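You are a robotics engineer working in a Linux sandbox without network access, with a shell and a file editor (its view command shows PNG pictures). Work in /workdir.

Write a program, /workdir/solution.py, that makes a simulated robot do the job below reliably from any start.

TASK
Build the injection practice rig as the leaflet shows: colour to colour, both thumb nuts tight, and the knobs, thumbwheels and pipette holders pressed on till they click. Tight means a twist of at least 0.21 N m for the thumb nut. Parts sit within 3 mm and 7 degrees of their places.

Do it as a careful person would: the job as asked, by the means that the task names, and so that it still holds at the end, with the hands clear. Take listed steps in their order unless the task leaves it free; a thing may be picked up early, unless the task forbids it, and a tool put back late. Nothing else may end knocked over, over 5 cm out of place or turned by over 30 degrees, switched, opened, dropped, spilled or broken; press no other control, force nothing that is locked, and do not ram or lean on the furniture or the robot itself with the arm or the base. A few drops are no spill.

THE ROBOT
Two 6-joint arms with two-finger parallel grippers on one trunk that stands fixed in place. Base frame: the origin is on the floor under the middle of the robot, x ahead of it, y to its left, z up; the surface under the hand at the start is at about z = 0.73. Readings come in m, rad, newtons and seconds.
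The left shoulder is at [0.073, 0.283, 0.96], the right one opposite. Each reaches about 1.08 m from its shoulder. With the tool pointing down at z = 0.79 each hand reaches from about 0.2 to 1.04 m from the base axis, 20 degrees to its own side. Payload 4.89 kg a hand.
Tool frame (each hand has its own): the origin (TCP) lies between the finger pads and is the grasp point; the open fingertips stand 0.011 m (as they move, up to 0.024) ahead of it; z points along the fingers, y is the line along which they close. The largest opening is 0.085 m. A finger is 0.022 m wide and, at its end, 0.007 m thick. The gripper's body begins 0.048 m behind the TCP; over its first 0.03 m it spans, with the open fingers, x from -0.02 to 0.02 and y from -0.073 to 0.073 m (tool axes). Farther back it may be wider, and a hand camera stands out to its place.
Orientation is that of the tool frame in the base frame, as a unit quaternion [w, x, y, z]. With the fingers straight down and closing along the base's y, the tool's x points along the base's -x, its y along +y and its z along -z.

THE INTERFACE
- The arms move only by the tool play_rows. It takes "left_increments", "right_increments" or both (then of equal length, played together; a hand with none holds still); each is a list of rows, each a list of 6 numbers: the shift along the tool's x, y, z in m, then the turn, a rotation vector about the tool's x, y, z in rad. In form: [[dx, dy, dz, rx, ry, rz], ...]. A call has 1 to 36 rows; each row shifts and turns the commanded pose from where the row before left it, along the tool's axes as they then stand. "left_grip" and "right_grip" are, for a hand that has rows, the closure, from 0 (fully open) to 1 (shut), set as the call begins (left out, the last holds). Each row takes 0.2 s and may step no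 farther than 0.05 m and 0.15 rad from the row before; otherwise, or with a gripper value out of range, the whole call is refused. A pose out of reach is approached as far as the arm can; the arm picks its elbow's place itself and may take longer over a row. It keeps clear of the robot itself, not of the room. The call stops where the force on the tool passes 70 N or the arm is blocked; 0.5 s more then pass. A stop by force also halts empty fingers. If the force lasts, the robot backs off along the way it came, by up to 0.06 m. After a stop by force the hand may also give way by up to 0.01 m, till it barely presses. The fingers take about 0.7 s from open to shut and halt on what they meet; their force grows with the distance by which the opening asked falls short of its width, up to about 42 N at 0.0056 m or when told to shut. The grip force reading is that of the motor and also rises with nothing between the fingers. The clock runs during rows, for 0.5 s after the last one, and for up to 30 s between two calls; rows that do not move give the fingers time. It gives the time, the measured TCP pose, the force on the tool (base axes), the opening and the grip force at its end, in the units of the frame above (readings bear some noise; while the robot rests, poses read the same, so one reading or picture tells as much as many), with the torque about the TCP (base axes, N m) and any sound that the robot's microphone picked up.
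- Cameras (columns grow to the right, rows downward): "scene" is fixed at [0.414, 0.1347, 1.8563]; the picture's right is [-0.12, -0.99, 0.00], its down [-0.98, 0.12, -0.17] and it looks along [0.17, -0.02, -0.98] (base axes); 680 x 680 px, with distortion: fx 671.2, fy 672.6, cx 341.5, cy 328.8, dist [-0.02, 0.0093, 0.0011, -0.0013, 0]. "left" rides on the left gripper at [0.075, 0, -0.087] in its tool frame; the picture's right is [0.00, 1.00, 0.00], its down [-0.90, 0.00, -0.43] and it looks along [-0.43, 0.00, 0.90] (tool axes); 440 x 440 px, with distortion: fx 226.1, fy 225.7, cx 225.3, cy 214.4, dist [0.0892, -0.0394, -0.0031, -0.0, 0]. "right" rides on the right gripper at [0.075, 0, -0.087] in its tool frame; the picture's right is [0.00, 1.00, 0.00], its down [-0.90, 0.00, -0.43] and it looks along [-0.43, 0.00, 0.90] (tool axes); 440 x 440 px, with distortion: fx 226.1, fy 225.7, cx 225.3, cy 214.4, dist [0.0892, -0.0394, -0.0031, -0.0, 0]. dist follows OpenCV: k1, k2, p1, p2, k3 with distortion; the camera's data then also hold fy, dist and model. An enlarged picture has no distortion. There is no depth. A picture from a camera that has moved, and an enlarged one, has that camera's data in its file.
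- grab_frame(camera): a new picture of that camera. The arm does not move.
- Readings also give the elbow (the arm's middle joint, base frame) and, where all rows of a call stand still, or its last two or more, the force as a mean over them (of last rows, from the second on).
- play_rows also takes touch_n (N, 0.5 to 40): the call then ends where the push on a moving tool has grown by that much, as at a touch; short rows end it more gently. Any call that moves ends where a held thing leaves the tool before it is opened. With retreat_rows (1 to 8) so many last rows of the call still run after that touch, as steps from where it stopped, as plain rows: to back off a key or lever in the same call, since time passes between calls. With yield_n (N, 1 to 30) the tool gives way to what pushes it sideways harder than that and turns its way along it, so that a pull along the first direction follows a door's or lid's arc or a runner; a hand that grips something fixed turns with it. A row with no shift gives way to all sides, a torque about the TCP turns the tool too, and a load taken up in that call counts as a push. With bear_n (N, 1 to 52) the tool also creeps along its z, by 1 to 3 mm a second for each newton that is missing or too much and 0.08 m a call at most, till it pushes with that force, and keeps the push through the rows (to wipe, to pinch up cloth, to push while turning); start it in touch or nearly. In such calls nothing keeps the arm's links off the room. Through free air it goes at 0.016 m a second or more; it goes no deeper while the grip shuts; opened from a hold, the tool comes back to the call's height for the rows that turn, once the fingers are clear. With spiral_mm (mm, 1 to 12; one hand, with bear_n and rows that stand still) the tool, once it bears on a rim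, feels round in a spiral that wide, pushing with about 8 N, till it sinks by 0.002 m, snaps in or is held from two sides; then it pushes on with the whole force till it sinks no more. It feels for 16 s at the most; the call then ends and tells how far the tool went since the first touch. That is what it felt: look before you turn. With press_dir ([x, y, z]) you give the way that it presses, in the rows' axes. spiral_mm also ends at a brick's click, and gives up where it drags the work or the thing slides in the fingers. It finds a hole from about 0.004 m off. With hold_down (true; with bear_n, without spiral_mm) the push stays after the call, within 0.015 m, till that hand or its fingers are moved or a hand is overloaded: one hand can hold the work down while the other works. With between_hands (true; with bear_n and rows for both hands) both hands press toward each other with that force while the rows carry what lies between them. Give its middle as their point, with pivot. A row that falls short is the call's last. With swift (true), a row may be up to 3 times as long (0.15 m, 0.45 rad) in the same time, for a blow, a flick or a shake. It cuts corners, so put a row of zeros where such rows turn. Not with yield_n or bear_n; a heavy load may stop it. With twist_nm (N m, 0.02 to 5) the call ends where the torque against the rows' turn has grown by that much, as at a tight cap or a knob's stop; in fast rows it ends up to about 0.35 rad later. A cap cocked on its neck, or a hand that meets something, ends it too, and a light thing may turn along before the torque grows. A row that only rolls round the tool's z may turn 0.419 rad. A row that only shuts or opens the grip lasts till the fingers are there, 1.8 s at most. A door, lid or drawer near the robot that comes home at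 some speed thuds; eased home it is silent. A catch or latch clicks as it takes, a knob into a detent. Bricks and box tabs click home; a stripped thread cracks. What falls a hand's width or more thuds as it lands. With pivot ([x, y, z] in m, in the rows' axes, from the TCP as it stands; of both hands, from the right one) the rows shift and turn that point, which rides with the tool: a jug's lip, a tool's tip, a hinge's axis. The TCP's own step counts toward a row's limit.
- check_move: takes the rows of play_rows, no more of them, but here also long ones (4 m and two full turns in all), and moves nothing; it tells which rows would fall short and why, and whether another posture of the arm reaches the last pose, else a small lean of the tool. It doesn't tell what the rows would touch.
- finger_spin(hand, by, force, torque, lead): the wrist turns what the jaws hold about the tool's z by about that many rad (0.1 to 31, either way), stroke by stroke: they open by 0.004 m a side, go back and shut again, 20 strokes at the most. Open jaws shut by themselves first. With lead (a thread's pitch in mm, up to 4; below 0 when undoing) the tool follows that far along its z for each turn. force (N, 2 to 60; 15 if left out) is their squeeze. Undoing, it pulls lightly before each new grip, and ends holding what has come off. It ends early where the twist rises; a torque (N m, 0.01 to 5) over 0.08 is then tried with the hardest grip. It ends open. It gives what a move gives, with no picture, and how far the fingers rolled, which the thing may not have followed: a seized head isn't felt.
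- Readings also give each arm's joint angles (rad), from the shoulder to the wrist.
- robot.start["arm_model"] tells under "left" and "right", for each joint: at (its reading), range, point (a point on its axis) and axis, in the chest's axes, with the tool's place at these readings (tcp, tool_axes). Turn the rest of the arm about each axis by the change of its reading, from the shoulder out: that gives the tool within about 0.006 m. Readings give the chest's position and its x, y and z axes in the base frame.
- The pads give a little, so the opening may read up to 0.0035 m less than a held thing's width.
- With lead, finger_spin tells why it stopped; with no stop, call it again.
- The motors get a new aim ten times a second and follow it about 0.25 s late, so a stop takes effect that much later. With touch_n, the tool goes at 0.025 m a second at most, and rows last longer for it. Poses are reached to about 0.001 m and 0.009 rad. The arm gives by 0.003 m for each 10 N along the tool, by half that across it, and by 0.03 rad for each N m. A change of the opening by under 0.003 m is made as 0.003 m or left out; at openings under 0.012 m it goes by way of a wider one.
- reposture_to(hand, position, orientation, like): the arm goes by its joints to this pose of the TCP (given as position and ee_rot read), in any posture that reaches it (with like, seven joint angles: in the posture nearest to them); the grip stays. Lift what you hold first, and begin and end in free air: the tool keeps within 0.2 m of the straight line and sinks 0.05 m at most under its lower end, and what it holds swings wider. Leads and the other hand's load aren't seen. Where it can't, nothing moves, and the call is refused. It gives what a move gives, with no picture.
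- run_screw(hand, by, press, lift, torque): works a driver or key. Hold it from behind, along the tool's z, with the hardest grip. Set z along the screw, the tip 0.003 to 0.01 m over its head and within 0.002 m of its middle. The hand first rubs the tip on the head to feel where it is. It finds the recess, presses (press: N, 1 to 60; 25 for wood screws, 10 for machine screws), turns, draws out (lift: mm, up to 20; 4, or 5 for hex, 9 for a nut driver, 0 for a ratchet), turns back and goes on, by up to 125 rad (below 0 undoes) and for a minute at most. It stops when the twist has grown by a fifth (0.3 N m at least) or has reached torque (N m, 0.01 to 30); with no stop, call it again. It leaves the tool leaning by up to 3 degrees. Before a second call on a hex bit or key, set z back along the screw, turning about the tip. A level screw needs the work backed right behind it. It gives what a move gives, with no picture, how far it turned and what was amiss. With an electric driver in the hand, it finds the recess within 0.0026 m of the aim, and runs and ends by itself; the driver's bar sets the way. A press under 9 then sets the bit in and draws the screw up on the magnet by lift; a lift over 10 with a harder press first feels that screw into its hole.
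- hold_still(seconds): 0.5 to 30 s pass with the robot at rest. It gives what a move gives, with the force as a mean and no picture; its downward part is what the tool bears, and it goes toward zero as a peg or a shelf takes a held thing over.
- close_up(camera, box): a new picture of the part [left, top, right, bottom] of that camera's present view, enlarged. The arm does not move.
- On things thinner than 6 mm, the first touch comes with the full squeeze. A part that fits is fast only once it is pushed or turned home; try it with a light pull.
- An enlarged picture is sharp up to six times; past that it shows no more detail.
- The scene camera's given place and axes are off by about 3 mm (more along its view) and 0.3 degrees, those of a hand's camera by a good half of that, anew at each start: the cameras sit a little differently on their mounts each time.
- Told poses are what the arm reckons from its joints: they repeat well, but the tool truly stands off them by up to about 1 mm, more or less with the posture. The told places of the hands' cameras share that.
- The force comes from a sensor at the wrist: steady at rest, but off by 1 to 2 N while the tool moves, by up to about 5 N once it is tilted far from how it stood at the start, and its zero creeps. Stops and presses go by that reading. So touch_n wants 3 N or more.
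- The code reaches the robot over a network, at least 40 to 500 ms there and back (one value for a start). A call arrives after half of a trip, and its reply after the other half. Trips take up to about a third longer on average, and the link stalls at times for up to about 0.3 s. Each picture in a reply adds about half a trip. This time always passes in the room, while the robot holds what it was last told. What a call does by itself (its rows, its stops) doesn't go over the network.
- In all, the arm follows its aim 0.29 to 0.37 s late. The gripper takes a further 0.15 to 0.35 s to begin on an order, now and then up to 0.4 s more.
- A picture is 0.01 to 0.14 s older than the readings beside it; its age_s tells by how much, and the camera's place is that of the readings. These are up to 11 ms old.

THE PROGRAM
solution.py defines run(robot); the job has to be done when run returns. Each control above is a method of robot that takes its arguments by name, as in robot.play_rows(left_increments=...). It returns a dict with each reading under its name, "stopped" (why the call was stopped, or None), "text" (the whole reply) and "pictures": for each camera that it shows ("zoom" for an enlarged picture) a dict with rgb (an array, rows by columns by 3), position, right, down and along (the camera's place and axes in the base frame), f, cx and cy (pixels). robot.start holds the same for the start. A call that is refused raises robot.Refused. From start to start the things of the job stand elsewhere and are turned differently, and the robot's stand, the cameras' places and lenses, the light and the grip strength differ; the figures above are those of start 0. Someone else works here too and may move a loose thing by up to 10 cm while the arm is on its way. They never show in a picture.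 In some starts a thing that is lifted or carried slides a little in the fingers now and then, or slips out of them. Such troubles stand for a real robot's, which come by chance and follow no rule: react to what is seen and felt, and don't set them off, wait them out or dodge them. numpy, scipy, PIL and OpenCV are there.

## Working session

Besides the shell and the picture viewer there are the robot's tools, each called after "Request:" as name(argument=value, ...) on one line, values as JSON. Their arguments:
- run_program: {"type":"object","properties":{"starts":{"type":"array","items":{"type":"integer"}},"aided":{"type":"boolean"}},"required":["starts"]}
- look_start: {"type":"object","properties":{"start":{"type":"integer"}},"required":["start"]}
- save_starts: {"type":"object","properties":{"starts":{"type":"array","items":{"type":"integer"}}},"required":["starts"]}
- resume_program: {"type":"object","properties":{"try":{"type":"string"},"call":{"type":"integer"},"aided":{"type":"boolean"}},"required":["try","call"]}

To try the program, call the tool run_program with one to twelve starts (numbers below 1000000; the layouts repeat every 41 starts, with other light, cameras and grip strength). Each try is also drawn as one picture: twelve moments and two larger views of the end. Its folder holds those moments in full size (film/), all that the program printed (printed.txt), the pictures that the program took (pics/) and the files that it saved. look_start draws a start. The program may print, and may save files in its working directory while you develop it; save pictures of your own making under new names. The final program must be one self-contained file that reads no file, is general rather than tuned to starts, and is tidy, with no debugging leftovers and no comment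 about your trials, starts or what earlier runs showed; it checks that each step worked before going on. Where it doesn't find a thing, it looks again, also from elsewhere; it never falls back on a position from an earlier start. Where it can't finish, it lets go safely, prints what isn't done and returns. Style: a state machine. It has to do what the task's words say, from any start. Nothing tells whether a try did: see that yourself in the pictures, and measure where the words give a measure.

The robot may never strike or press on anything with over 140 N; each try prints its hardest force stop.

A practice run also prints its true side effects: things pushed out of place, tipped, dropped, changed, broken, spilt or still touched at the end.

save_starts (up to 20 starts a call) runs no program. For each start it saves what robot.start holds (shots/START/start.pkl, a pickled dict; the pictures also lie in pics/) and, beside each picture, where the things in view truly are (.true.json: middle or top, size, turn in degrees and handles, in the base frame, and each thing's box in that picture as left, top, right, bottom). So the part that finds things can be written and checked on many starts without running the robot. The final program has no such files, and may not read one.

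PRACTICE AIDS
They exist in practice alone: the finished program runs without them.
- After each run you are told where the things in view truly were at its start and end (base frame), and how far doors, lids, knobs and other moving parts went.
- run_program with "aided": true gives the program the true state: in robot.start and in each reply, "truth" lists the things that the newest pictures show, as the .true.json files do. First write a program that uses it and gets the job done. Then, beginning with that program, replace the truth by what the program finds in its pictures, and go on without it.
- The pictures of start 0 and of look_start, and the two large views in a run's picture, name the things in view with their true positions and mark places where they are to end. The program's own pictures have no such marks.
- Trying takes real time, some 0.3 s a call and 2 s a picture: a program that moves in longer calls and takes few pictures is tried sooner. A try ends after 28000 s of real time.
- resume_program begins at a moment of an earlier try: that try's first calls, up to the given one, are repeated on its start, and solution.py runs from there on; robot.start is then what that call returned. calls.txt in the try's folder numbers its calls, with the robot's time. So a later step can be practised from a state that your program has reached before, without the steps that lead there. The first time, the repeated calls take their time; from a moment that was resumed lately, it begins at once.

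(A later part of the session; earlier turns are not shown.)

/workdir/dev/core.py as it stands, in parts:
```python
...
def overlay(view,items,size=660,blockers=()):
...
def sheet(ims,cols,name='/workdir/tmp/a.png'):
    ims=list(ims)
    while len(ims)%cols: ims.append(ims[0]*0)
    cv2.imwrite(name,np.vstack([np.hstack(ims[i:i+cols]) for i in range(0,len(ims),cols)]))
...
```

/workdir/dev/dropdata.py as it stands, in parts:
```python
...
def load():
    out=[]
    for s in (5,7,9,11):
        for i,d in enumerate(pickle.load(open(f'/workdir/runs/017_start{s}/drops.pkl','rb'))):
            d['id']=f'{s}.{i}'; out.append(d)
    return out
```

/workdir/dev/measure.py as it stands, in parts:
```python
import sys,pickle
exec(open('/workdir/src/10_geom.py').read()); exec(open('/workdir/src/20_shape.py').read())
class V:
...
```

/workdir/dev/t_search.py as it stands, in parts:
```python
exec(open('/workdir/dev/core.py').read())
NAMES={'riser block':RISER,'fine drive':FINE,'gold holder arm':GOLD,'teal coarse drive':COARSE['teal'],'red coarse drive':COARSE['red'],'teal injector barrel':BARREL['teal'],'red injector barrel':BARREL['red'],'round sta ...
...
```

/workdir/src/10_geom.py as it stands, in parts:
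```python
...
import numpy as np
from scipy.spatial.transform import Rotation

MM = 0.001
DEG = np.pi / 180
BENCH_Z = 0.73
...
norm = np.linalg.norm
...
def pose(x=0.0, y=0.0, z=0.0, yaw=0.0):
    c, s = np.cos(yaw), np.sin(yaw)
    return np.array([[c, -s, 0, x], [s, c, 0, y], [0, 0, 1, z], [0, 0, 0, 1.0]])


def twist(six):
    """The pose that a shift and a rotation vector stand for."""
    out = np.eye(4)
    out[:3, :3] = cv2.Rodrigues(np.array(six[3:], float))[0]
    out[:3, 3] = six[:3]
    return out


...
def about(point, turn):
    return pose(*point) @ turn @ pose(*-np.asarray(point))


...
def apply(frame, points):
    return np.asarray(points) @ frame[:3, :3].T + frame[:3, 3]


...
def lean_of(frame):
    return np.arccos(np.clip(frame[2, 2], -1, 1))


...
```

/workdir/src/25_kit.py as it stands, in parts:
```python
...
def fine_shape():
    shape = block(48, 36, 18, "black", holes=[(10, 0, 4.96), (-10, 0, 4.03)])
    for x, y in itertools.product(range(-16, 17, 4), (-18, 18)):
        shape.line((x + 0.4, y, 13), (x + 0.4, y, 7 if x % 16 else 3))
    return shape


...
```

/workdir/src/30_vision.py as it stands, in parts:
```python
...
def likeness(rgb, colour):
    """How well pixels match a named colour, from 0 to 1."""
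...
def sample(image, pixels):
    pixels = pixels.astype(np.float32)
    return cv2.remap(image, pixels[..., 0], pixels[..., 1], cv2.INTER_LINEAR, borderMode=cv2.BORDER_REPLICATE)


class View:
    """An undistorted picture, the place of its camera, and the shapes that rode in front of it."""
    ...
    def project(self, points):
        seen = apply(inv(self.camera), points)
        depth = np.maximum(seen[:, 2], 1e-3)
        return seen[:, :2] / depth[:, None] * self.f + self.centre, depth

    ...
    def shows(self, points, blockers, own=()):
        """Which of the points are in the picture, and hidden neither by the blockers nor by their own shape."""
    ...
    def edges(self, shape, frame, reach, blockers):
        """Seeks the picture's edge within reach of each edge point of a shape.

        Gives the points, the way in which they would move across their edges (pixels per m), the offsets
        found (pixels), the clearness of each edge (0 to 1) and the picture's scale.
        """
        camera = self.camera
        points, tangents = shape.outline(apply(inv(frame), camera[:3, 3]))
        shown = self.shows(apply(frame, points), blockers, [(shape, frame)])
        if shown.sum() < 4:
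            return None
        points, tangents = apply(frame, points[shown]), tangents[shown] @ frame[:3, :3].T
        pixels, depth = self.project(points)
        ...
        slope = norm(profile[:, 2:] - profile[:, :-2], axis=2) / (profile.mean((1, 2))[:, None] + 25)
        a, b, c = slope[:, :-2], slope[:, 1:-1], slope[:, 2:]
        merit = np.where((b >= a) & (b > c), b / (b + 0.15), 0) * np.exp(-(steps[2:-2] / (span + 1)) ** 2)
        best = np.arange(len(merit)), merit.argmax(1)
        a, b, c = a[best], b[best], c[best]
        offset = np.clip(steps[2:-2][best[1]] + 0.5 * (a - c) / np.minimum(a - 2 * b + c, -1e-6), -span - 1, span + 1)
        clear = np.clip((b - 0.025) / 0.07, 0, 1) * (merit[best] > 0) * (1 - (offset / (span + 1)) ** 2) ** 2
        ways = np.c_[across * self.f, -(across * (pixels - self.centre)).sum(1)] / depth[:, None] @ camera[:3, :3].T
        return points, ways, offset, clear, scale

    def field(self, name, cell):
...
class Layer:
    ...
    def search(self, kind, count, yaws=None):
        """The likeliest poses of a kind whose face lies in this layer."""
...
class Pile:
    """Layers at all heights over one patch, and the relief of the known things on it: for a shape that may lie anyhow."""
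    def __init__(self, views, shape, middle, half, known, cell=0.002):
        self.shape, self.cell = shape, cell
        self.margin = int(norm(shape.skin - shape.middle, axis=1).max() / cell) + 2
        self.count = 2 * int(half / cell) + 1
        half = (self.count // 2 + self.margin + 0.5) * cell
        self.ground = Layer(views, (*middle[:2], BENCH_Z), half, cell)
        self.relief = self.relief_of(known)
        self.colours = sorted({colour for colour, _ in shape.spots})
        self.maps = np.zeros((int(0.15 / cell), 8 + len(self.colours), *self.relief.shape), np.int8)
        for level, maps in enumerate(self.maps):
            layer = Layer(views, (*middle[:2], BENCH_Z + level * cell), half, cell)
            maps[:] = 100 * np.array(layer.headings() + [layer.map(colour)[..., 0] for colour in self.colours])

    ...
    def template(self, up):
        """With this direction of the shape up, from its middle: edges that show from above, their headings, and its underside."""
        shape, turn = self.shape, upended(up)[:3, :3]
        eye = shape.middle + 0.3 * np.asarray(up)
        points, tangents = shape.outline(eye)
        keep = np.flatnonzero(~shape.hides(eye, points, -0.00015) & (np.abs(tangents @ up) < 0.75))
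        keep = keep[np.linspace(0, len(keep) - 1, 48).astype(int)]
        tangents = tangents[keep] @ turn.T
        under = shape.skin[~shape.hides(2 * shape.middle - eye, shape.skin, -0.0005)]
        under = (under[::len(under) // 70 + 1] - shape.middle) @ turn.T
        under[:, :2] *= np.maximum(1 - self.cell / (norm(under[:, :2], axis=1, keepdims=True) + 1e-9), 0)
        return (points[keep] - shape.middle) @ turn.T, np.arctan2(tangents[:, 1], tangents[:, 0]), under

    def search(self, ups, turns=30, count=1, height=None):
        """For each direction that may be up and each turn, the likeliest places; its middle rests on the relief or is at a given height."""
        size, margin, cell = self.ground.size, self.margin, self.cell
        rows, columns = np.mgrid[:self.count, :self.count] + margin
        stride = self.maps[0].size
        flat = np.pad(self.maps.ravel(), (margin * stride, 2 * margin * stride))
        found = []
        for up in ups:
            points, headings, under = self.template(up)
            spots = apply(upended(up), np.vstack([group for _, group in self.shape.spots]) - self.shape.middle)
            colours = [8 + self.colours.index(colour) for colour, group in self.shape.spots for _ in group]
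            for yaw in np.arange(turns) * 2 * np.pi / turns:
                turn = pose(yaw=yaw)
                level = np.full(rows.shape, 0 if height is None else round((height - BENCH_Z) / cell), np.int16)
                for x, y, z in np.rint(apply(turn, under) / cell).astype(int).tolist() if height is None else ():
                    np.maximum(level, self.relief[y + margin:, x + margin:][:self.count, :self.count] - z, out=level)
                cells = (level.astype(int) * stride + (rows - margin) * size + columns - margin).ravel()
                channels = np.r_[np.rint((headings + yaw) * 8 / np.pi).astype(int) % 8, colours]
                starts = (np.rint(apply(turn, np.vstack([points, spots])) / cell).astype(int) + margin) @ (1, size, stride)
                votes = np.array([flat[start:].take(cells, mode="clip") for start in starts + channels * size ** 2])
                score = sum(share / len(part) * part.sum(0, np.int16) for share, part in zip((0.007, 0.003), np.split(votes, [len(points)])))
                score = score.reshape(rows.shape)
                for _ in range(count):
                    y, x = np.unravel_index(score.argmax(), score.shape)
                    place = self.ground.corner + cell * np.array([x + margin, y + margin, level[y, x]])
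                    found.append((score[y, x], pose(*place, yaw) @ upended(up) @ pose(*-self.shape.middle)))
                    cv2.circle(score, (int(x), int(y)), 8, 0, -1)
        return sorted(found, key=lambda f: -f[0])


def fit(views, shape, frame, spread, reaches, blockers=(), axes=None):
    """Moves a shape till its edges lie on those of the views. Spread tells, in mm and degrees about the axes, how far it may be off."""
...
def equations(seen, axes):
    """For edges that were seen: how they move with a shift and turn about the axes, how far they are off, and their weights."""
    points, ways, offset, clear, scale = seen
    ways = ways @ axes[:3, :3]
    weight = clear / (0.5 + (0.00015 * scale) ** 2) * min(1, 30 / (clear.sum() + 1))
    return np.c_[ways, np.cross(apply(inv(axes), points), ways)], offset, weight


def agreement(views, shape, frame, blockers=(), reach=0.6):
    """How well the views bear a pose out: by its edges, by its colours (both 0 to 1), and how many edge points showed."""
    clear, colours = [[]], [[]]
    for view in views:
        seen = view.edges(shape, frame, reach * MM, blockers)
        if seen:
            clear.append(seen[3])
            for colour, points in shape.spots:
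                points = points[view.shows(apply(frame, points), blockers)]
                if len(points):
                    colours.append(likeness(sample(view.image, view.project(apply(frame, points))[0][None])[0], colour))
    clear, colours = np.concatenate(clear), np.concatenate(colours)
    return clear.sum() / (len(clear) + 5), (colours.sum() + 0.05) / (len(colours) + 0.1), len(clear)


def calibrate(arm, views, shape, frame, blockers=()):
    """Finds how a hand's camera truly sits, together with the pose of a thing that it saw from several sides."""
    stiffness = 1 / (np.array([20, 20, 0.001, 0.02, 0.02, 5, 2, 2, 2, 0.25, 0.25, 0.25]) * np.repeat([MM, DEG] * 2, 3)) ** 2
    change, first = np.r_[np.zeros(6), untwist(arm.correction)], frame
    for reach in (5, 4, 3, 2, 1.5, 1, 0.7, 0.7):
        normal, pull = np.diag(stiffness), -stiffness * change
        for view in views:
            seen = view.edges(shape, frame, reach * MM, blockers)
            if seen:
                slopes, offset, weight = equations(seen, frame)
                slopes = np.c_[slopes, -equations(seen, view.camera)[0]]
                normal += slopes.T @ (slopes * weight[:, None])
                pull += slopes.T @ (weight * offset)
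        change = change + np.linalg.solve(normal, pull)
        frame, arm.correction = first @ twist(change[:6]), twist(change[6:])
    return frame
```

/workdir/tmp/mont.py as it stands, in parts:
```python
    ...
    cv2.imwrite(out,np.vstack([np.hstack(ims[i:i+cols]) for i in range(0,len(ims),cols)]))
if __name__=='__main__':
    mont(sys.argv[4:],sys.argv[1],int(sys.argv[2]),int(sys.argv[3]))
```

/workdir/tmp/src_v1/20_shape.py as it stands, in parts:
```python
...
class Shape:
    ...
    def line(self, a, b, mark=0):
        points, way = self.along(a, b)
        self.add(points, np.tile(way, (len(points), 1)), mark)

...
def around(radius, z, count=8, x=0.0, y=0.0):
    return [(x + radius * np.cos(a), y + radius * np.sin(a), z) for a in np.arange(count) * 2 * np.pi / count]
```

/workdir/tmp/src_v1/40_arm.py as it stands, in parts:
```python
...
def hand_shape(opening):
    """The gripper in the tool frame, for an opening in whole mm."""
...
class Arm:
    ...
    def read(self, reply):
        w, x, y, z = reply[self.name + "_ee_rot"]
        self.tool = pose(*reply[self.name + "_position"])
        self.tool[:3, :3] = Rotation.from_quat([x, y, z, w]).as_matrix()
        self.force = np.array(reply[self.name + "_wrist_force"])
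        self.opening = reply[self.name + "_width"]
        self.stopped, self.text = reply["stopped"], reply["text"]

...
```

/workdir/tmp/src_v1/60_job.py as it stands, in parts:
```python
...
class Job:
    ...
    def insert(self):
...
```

View /workdir/tmp/a.png

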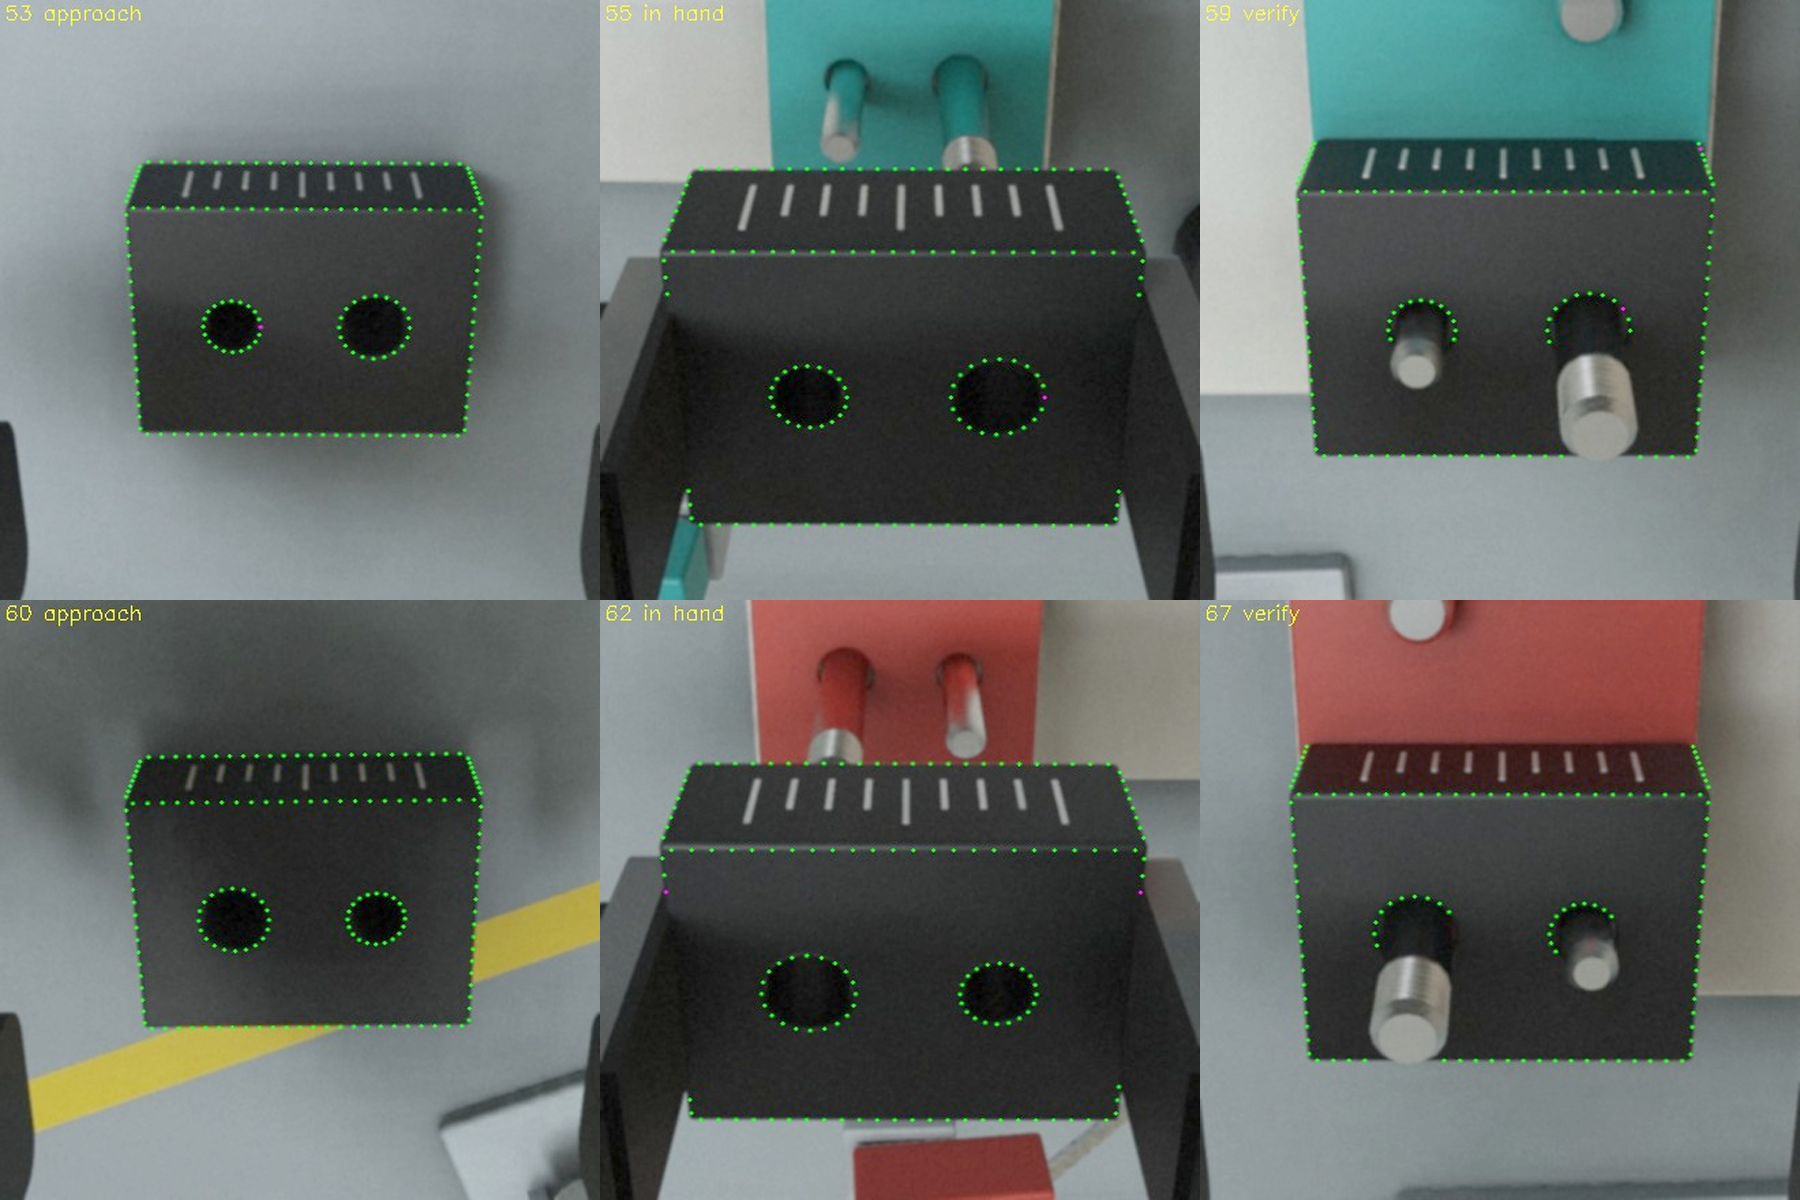

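```bash
cd /workdir && cp -r src tmp/src_v2 && cat dev/ed.py && python - <<'E'
import re
def sub(f,a,b):
    s=open(f).read(); assert s.count(a)==1,(f,a,s.count(a)); open(f,'w').write(s.replace(a,b))
sub('src/25_kit.py','shape.line((x + 0.4, y, 13), (x + 0.4, y, 7 if x % 16 else 3))','shape.line((x + 0.5, y, 3.5), (x + 0.5, y, 8.8 if x % 16 else 14))')
f='src/30_vision.py'
sub(f,'''found (pixels), the clearness of each edge (0 to 1) and the picture's scale.''','''found (pixels), the clearness of each edge (0 to 1), each point's share where several coincide, and the scale.''')
sub(f,'''        return points, ways, offset, clear, scale
''','''        share = 1 / np.maximum(1 - cdist(pixels, pixels) / (0.8 * shape.step * MM * scale), 0).sum(1)
        return points, ways, offset, clear, share, scale
''')
sub(f,'points, ways, offset, clear, scale = seen','points, ways, offset, clear, share, scale = seen')
sub('src/10_geom.py','from scipy.spatial.transform','from scipy.spatial.distance import cdist\nfrom scipy.spatial.transform')
s=open(f).read()
a=s.index('def agreement'); b=s.index('def calibrate')
s=s[:a]+'''class Match:
    """How well views bear a pose out: merit from 0 to 1, and evidence, which also grows with the length of edge that shows."""

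    def __init__(self, views, shape, frame, blockers=(), reach=0.7):
        self.frame, self.centre = frame, apply(frame, shape.middle)
        clear, self.extent, colours = 0.0, 0.0, [[]]
        for view in views:
            seen = view.edges(shape, frame, reach * MM, blockers)
            if seen:
                clear, self.extent = clear + seen[3] @ seen[4], self.extent + seen[4].sum()
                for colour, points in shape.spots:
                    points = points[view.shows(apply(frame, points), blockers)]
                    if len(points):
                        colours.append(likeness(sample(view.image, view.project(apply(frame, points))[0][None])[0], colour))
        colours = np.concatenate(colours)
        self.merit = clear / (self.extent + 4) * min(0.3 + 1.4 * (colours.sum() + 0.05) / (len(colours) + 0.1), 1)
        self.evidence = (self.merit - 0.3) * np.sqrt(self.extent)


'''+s[b:]
s=s.replace('''        keep = keep[np.linspace(0, len(keep) - 1, 48).astype(int)]
''','''        flat = (points[keep] @ turn.T)[:, :2]
        shares = np.cumsum(1 / np.maximum(1 - cdist(flat, flat) / 0.003, 0).sum(1))
        keep = keep[np.searchsorted(shares, (np.arange(48) + 0.5) / 48 * shares[-1])]
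''')
s=s.replace('''        self.maps = np.zeros((int(0.15 / cell), 8 + len(self.colours), *self.relief.shape), np.int8)
''','''        levels = max(self.relief.max(), round((middle[2] - BENCH_Z) / cell)) + min(2 * self.margin, 36)
        self.maps = np.zeros((levels, 8 + len(self.colours), *self.relief.shape), np.int8)
''')
open(f,'w').write(s)
E
cat > src/35_find.py <<'E'


# ---------------------------------------------------------------- finding parts

LEVEL = (3, 3, 0.01, 0.01, 0.01, 10)
ANYHOW = (3, 3, 3, 10, 10, 10)


def best_first(matches):
    return sorted(matches, key=lambda m: -m.evidence)


def refined(views, kind, frame, spread, known, reaches=(3.5, 2.5, 1.7, 1.2, 0.8, 0.6)):
    """The match that a fit from this pose comes to; the spread is meant along the base's axes."""
    shape, centre = kind.shape, apply(frame, kind.shape.middle)
    near = [(other, place) for other, place in known if norm(place[:2, 3] - centre[:2]) < other.radius + shape.radius + 0.06]
    scale = kind.cell / 0.0015
    return Match(views, shape, fit(views, shape, frame, spread, np.multiply(reaches, scale), near, pose(*centre)), near, 0.7 * scale)


def level_matches(views, kind, frames, known):
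    """Fits that keep the height and the lean of these poses, also from the turns in which the kind looks much the same."""
    return best_first(refined(views, kind, frame @ pose(yaw=turn), LEVEL, known) for frame in frames for turn in kind.doubles)


def find_near(views, kind, frame, half, known, count=1):
    """Matches for a thing that lies as it did, but may have been shifted and turned."""
    centre = apply(frame, kind.shape.middle)
    found = Pile(views, kind.shape, centre, half, known).search([frame[2, :3]], 45, count, centre[2])
    return level_matches(views, kind, [frame, *distinct(kind, found, count + 1, 1)], known)


def find_anyhow(views, kind, middle, half, known, guesses=()):
    """Matches for a thing that may lie in any way on the bench or on the known things."""
    ups = []
    for lean in np.arange(0, 181, 15) * DEG:
        count = 1 if kind.is_round else max(1, 4 * round(6 * np.sin(lean)))
        ups += [np.array(up) for up in around(np.sin(lean), np.cos(lean), count)]
    found = Pile(views, kind.shape, middle, half, known).search(ups, 30, 2)
    frames = [*guesses, *distinct(kind, found, 30, 5 if half > 0.03 else 20)]
    matches = best_first(refined(views, kind, frame, ANYHOW, known) for frame in frames)
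    turns = [(180, 0, 0), (0, 180, 0), (0, 0, 180), (90, 0, 0), (-90, 0, 0)]
    frames = [match.frame @ about(kind.shape.middle, twist(np.r_[0, 0, 0, turn] * DEG)) for match in matches[:3] for turn in turns]
    return best_first(matches + [refined(views, kind, frame, ANYHOW, known) for frame in frames])


def distinct(kind, frames, count, each):
    """The first few poses that differ from each other, with at most so many at each place."""
    kept = []
    for frame in frames:
        centre = apply(frame, kind.shape.middle)
        near = [np.diag(frame[:3, :3].T @ other[:3, :3]) for other, place in kept if norm(centre - place) < 0.012]
        if len(near) < each and all((same[2] if kind.is_round else np.abs(same).min()) < 0.93 for same in near):
            kept.append((frame, centre))
        if len(kept) == count:
            break
    return [frame for frame, _ in kept]
E
python - <<'E'
def sub(f,a,b):
    s=open(f).read(); assert s.count(a)==1,(f,a,s.count(a)); open(f,'w').write(s.replace(a,b))
f='/workdir/src/30_vision.py'
sub(f,'''        return sorted(found, key=lambda f: -f[0])


def fit''','''        return [frame for _, frame in sorted(found, key=lambda f: -f[0])]


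def fit''')
sub(f,'def search(self, ups, turns=30, count=1, height=None)','def search(self, ups, turns, count, height=None)')
E
cat > dev/t_drop.py <<'E'
import sys; sys.path.insert(0,'/workdir/dev')
UPTO='45'; exec(open('/workdir/dev/core.py').read())
import dropdata,types
KINDS={k.name:k for v in list(globals().values()) for k in (v.values() if isinstance(v,dict) and v is not globals() else [v]) if isinstance(k,Kind)}
def mk(s): return View(s['pic'],types.SimpleNamespace(correction=s['corr']),[(hand_shape(round(s['opening']/MM)),s['tool'])])
if __name__=='__main__':
    D=dropdata.load(); sel=sys.argv[1:]
    P=pickle.load(open('/workdir/tmp/dropposes.pkl','rb')); new={}
    ims=[]
    for d in D:
        if sel and not any(d['id']==s or (s.endswith('.') and d['id'].startswith(s)) for s in sel): continue
        kind=KINDS[d['kind']]; st,i=d['id'].split('.')
        known=[(KINDS[n].shape,f) for n,f,tag in d['state'] if tag is None]+[(KINDS[P[k][0]].shape,P[k][1]) for k in (f'{st}.{j}' for j in range(int(i))) if k in P and P[k][2]>0.6]
        views=[mk(s) for s in d['shots']]; t0=time.time()
        res=find_anyhow(views,kind,d['p'],0.12,known)
        r=res[0]; f=r.frame; c=r.centre
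        other=next((q for q in res if norm(q.centre-c)>0.025),None); alt=next((q for q in res if q.frame[:3,2]@f[:3,2]<0.9),None)
        w=d['where']; F=lambda q: f'{q.merit:.2f}/{q.evidence:4.1f}' if q else '-'
        out=f"{d['id']:6}{kind.name[:10]:11}{F(r)} oth {F(other)} alt {F(alt)} z {(c[2]-BENCH_Z)*1000:.0f} lean {lean_of(f)/DEG:.0f}"+(f" true {w['tilt']} err {norm(c-w['centre'])*1000:.0f}" if w else '')+f' {time.time()-t0:.0f}s'
        if len(d['close'])>1 and norm(c-w['centre'])<0.05:
            views=[mk(s) for s in d['close']]+views[:3-len(d['close'])]
            res=find_anyhow(views,kind,c,0.012,known,[f]); r=res[0]; f=r.frame; c=r.centre; alt=next((q for q in res if q.frame[:3,2]@f[:3,2]<0.9),None)
            out+=f" | {F(r)} alt {F(alt)} z {(c[2]-BENCH_Z)*1000:.1f} lean {lean_of(f)/DEG:.1f}"
        print(out,flush=True); P[d['id']]=new[d['id']]=(kind.name,f,r.merit)
        v=max(views,key=lambda v:Match([v],kind.shape,f).extent*v.f); im=overlay(v,[(kind.shape,f)],880); p=v.project(c[None]); k=int(np.clip(2*v.f/p[1][0]*0.1,200,880))
        im=cv2.resize(cv2.getRectSubPix(im,(k,k),tuple(np.clip(p[0][0]*2,0,879).tolist())),(280,280),interpolation=cv2.INTER_AREA); cv2.putText(im,f"{d['id']} {r.merit:.2f}",(3,14),0,0.5,(0,255,255),1); ims.append(im)
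    P=pickle.load(open('/workdir/tmp/dropposes.pkl','rb')); P.update(new); pickle.dump(P,open('/workdir/tmp/dropposes.pkl','wb')); sheet(ims,min(6,len(ims)),f'/workdir/tmp/d{sel[0] if sel else ""}png')
E
export OMP_NUM_THREADS=1; (python dev/t_drop.py 5. 9. > tmp/o1.txt 2>&1 &) ; python dev/t_drop.py 7. 11. > tmp/o2.txt 2>&1; sleep 15; cat tmp/o1.txt tmp/o2.txt
```

```text
def sub(f,a,b):
    f='/workdir/'+f; s=open(f).read(); assert a in s,(f,a); open(f,'w').write(s.replace(a,b))
def between(f,a,b,new):
    f='/workdir/'+f; s=open(f).read(); i=s.index(a); j=s.index(b,i+1) if b else len(s); open(f,'w').write(s[:i]+new+s[j:])
5.0   red pipett 0.70/ 8.2 oth 0.63/ 3.7 alt 0.58/ 5.2 z 32 lean 26 16s
5.1   fine drive 0.87/13.0 oth 0.28/-0.4 alt 0.87/12.5 z 19 lean 21 true 21 err 1 12s | 0.84/12.2 alt 0.83/11.6 z 18.8 lean 21.1
5.2   red barrel 0.85/ 9.3 oth 0.21/-0.5 alt 0.57/ 5.0 z 11 lean 91 true 90 err 5 3s | 0.84/ 9.2 alt 0.34/ 0.7 z 10.8 lean 90.8
5.3   dish       0.87/ 9.9 oth 0.23/-0.5 alt 0.66/ 5.8 z 21 lean 1 true 0 err 2 3s | 0.87/10.1 alt 0.54/ 3.9 z 21.1 lean 0.9
5.4   riser      0.44/ 2.1 oth 0.49/ 1.7 alt 0.41/ 1.8 z 15 lean 112 true 0 err 17 13s | 0.82/ 8.5 alt 0.77/ 6.8 z 7.5 lean 2.4
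5.5   stage inse 0.96/ 6.3 oth 0.36/ 0.9 alt 0.57/ 3.3 z -4 lean 180 3s
9.0   knob       0.76/ 5.3 oth 0.25/-0.4 alt 0.69/ 4.4 z 29 lean 90 2s
9.1   red pipett 0.79/ 9.8 oth 0.38/ 1.7 alt 0.65/ 6.9 z 9 lean 89 18s
9.2   gold arm   0.90/13.1 oth 0.33/ 0.6 alt 0.84/10.8 z 13 lean 3 true 4 err 4 16s | 0.86/12.1 alt 0.90/12.0 z 12.7 lean 3.0
9.3   thumb nut  0.77/ 7.2 oth 0.61/ 4.3 alt 0.73/ 5.3 z 23 lean 177 3s
9.4   riser      0.78/ 8.8 oth 0.54/ 4.1 alt 0.73/ 8.8 z 23 lean 179 true 0 err 1 13s | 0.74/ 9.0 alt 0.72/ 7.6 z 23.3 lean 1.1
9.5   thumbwheel 0.84/ 9.0 oth 0.50/ 2.5 alt 0.63/ 4.1 z 25 lean 2 2s
7.0   dish       0.89/12.3 oth 0.17/-1.1 alt 0.58/ 5.8 z 13 lean 26 true 25 err 1 3s | 0.90/12.6 alt 0.49/ 4.0 z 12.7 lean 25.1
11.0  knob       0.68/ 2.3 oth 0.30/ 0.0 alt 0.49/ 1.2 z 15 lean 28 2s
11.1  red barrel 0.77/ 4.7 oth 0.51/ 1.7 alt 0.59/ 2.8 z 3 lean 93 2s
11.2  red pipett 0.79/ 7.6 oth 0.36/ 0.9 alt 0.60/ 4.6 z 32 lean 24 17s
11.3  dish       0.88/12.1 oth 0.19/-0.9 alt 0.58/ 5.7 z 6 lean 2 3s
11.4  fine drive 0.89/12.1 oth 0.34/ 0.8 alt 0.87/11.0 z 25 lean 1 15s
11.5  gold arm   0.95/11.4 oth 0.47/ 1.7 alt 0.85/10.5 z 27 lean 172 13s
11.6  teal pipet 0.82/ 8.6 oth 0.48/ 1.7 alt 0.77/ 7.8 z 26 lean 176 13s
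11.7  knob       0.89/ 7.9 oth 0.82/ 3.7 alt 0.64/ 4.4 z 9 lean 2 2s
11.8  thumb nut  0.47/ 2.3 oth 0.46/ 1.8 alt 0.46/ 1.8 z 30 lean 85 3s
11.9  riser      0.82/10.4 oth 0.72/ 4.3 alt 0.84/ 9.7 z 17 lean 24 13s
11.10 fine drive 0.87/12.9 oth 0.48/ 2.9 alt 0.88/12.5 z 9 lean 1 13s
11.11 stage inse 0.78/ 7.4 oth 0.52/ 2.1 alt 0.54/ 4.7 z 5 lean 177 3s
11.12 thumbwheel 0.51/ 3.4 oth 0.49/ 2.1 alt 0.47/ 2.9 z 40 lean 58 3s
11.13 teal barre 0.76/ 8.2 oth 0.34/ 0.5 alt 0.62/ 5.3 z 9 lean 87 3s
11.14 gold arm   0.90/13.5 oth 0.35/ 1.0 alt 0.93/13.1 z 23 lean 28 12s
```

```bash
cd /workdir && sleep 20; tail -n +13 tmp/o1.txt; python -c "
import cv2,numpy as np
cv2.imwrite('tmp/a.png',np.vstack([cv2.imread('tmp/d5.png'),cv2.imread('tmp/d7.png')]))"
```

```text
9.6   fine drive 0.87/12.5 oth 0.36/ 0.5 alt 0.85/12.0 z 18 lean 89 true 90 err 1 10s | 0.76/10.2 alt 0.74/ 9.7 z 18.5 lean 88.1
9.7   teal pipet 0.88/11.2 oth 0.53/ 2.4 alt 0.76/ 8.0 z 16 lean 152 15s[ WARN:0@0.010] global loadsave.cpp:275 findDecoder imread_('tmp/d5.png'): can't open/read file: check file path/integrity
Traceback (most recent call last):
  File "<string>", line 3, in <module>
    cv2.imwrite('tmp/a.png',np.vstack([cv2.imread('tmp/d5.png'),cv2.imread('tmp/d7.png')]))
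                            ~~~~~~~~~^^^^^^^^^^^^^^^^^^^^^^^^^^^^^^^^^^^^^^^^^^^^^^^^^^^^^
ValueError: all the input arrays must have same number of dimensions, but the array at index 0 has 2 dimension(s) and the array at index 1 has 3 dimension(s)
```

View /workdir/tmp/a.png

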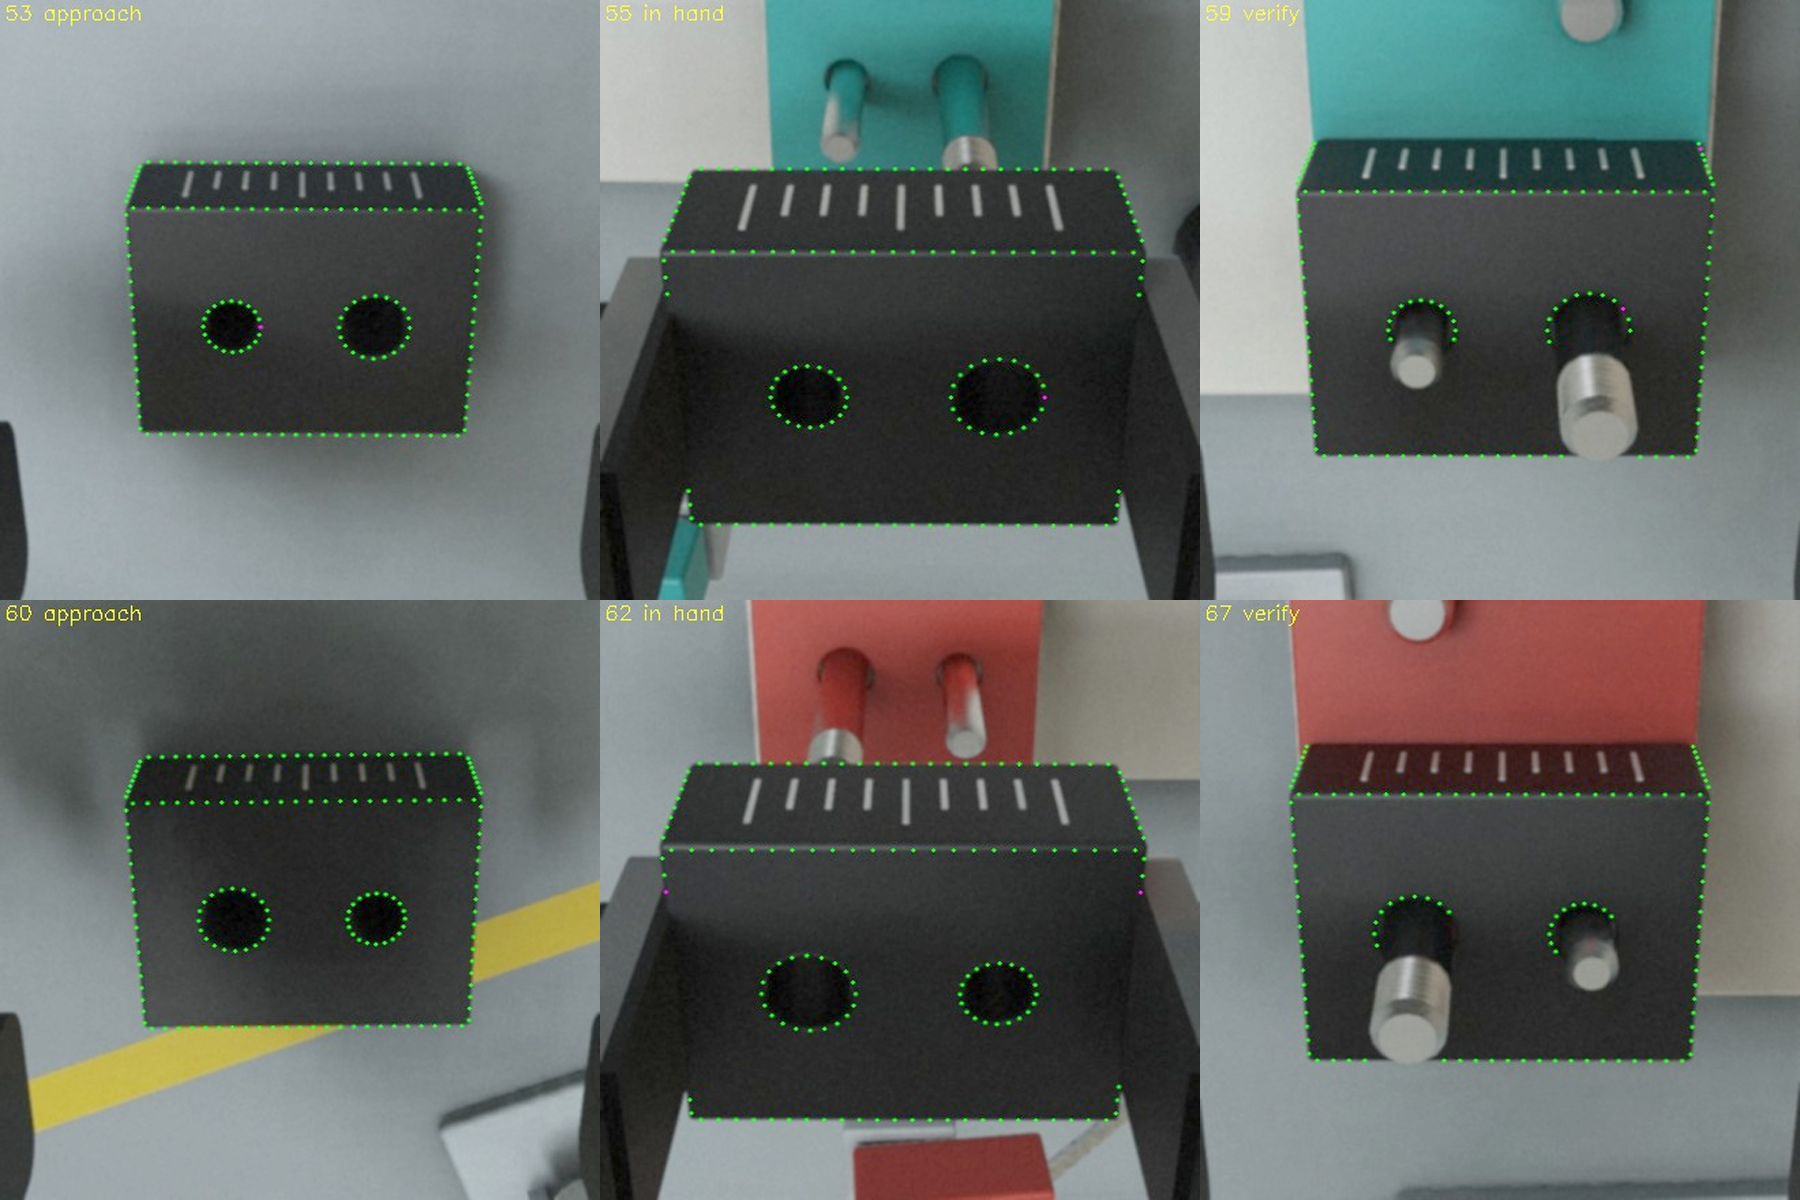

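```bash
cd /workdir && while pgrep -f dev/t_drop.py >/dev/null && [ ! -f tmp/d5.png ]; do sleep 3; done; sleep 1; tail -n +15 tmp/o1.txt; python -c "
import cv2,numpy as np
cv2.imwrite('tmp/a.png',cv2.resize(np.vstack([cv2.imread('tmp/d5.png'),cv2.imread('tmp/d7.png')]),None,fx=0.9,fy=0.9,interpolation=cv2.INTER_AREA))"
```

```text
9.8   gold arm   0.89/12.9 oth 0.46/ 3.5 alt 0.92/11.8 z 36 lean 0 true 0 err 4 15s | 0.87/12.7 alt 0.90/11.6 z 36.1 lean 0.5
9.9   thumbwheel 0.87/10.3 oth 0.51/ 2.4 alt 0.58/ 3.8 z 24 lean 0 true 0 err 0 3s | 0.85/ 9.8 alt 0.53/ 3.1 z 24.1 lean 0.3
9.10  red barrel 0.83/ 9.1 oth 0.34/ 0.8 alt 0.48/ 2.8 z 11 lean 90 true 90 err 5 3s | 0.79/ 8.4 alt 0.41/ 1.7 z 11.2 lean 90.4
9.11  dish       0.85/10.1 oth 0.24/-0.4 alt 0.38/ 1.6 z 28 lean 8 true 9 err 0 4s | 0.86/ 9.9 alt 0.33/ 0.5 z 27.3 lean 8.0
9.12  red coarse 0.89/10.6 oth 0.41/ 1.3 alt 0.85/10.2 z 25 lean 90 true 90 err 5 16s | 0.87/10.3 alt 0.82/ 9.6 z 25.4 lean 89.9
9.13  fine drive 0.89/12.9 oth 0.43/ 1.6 alt 0.86/12.7 z 21 lean 167 true 168 err 0 17s | 0.84/12.2 alt 0.86/12.1 z 20.7 lean 11.6
```

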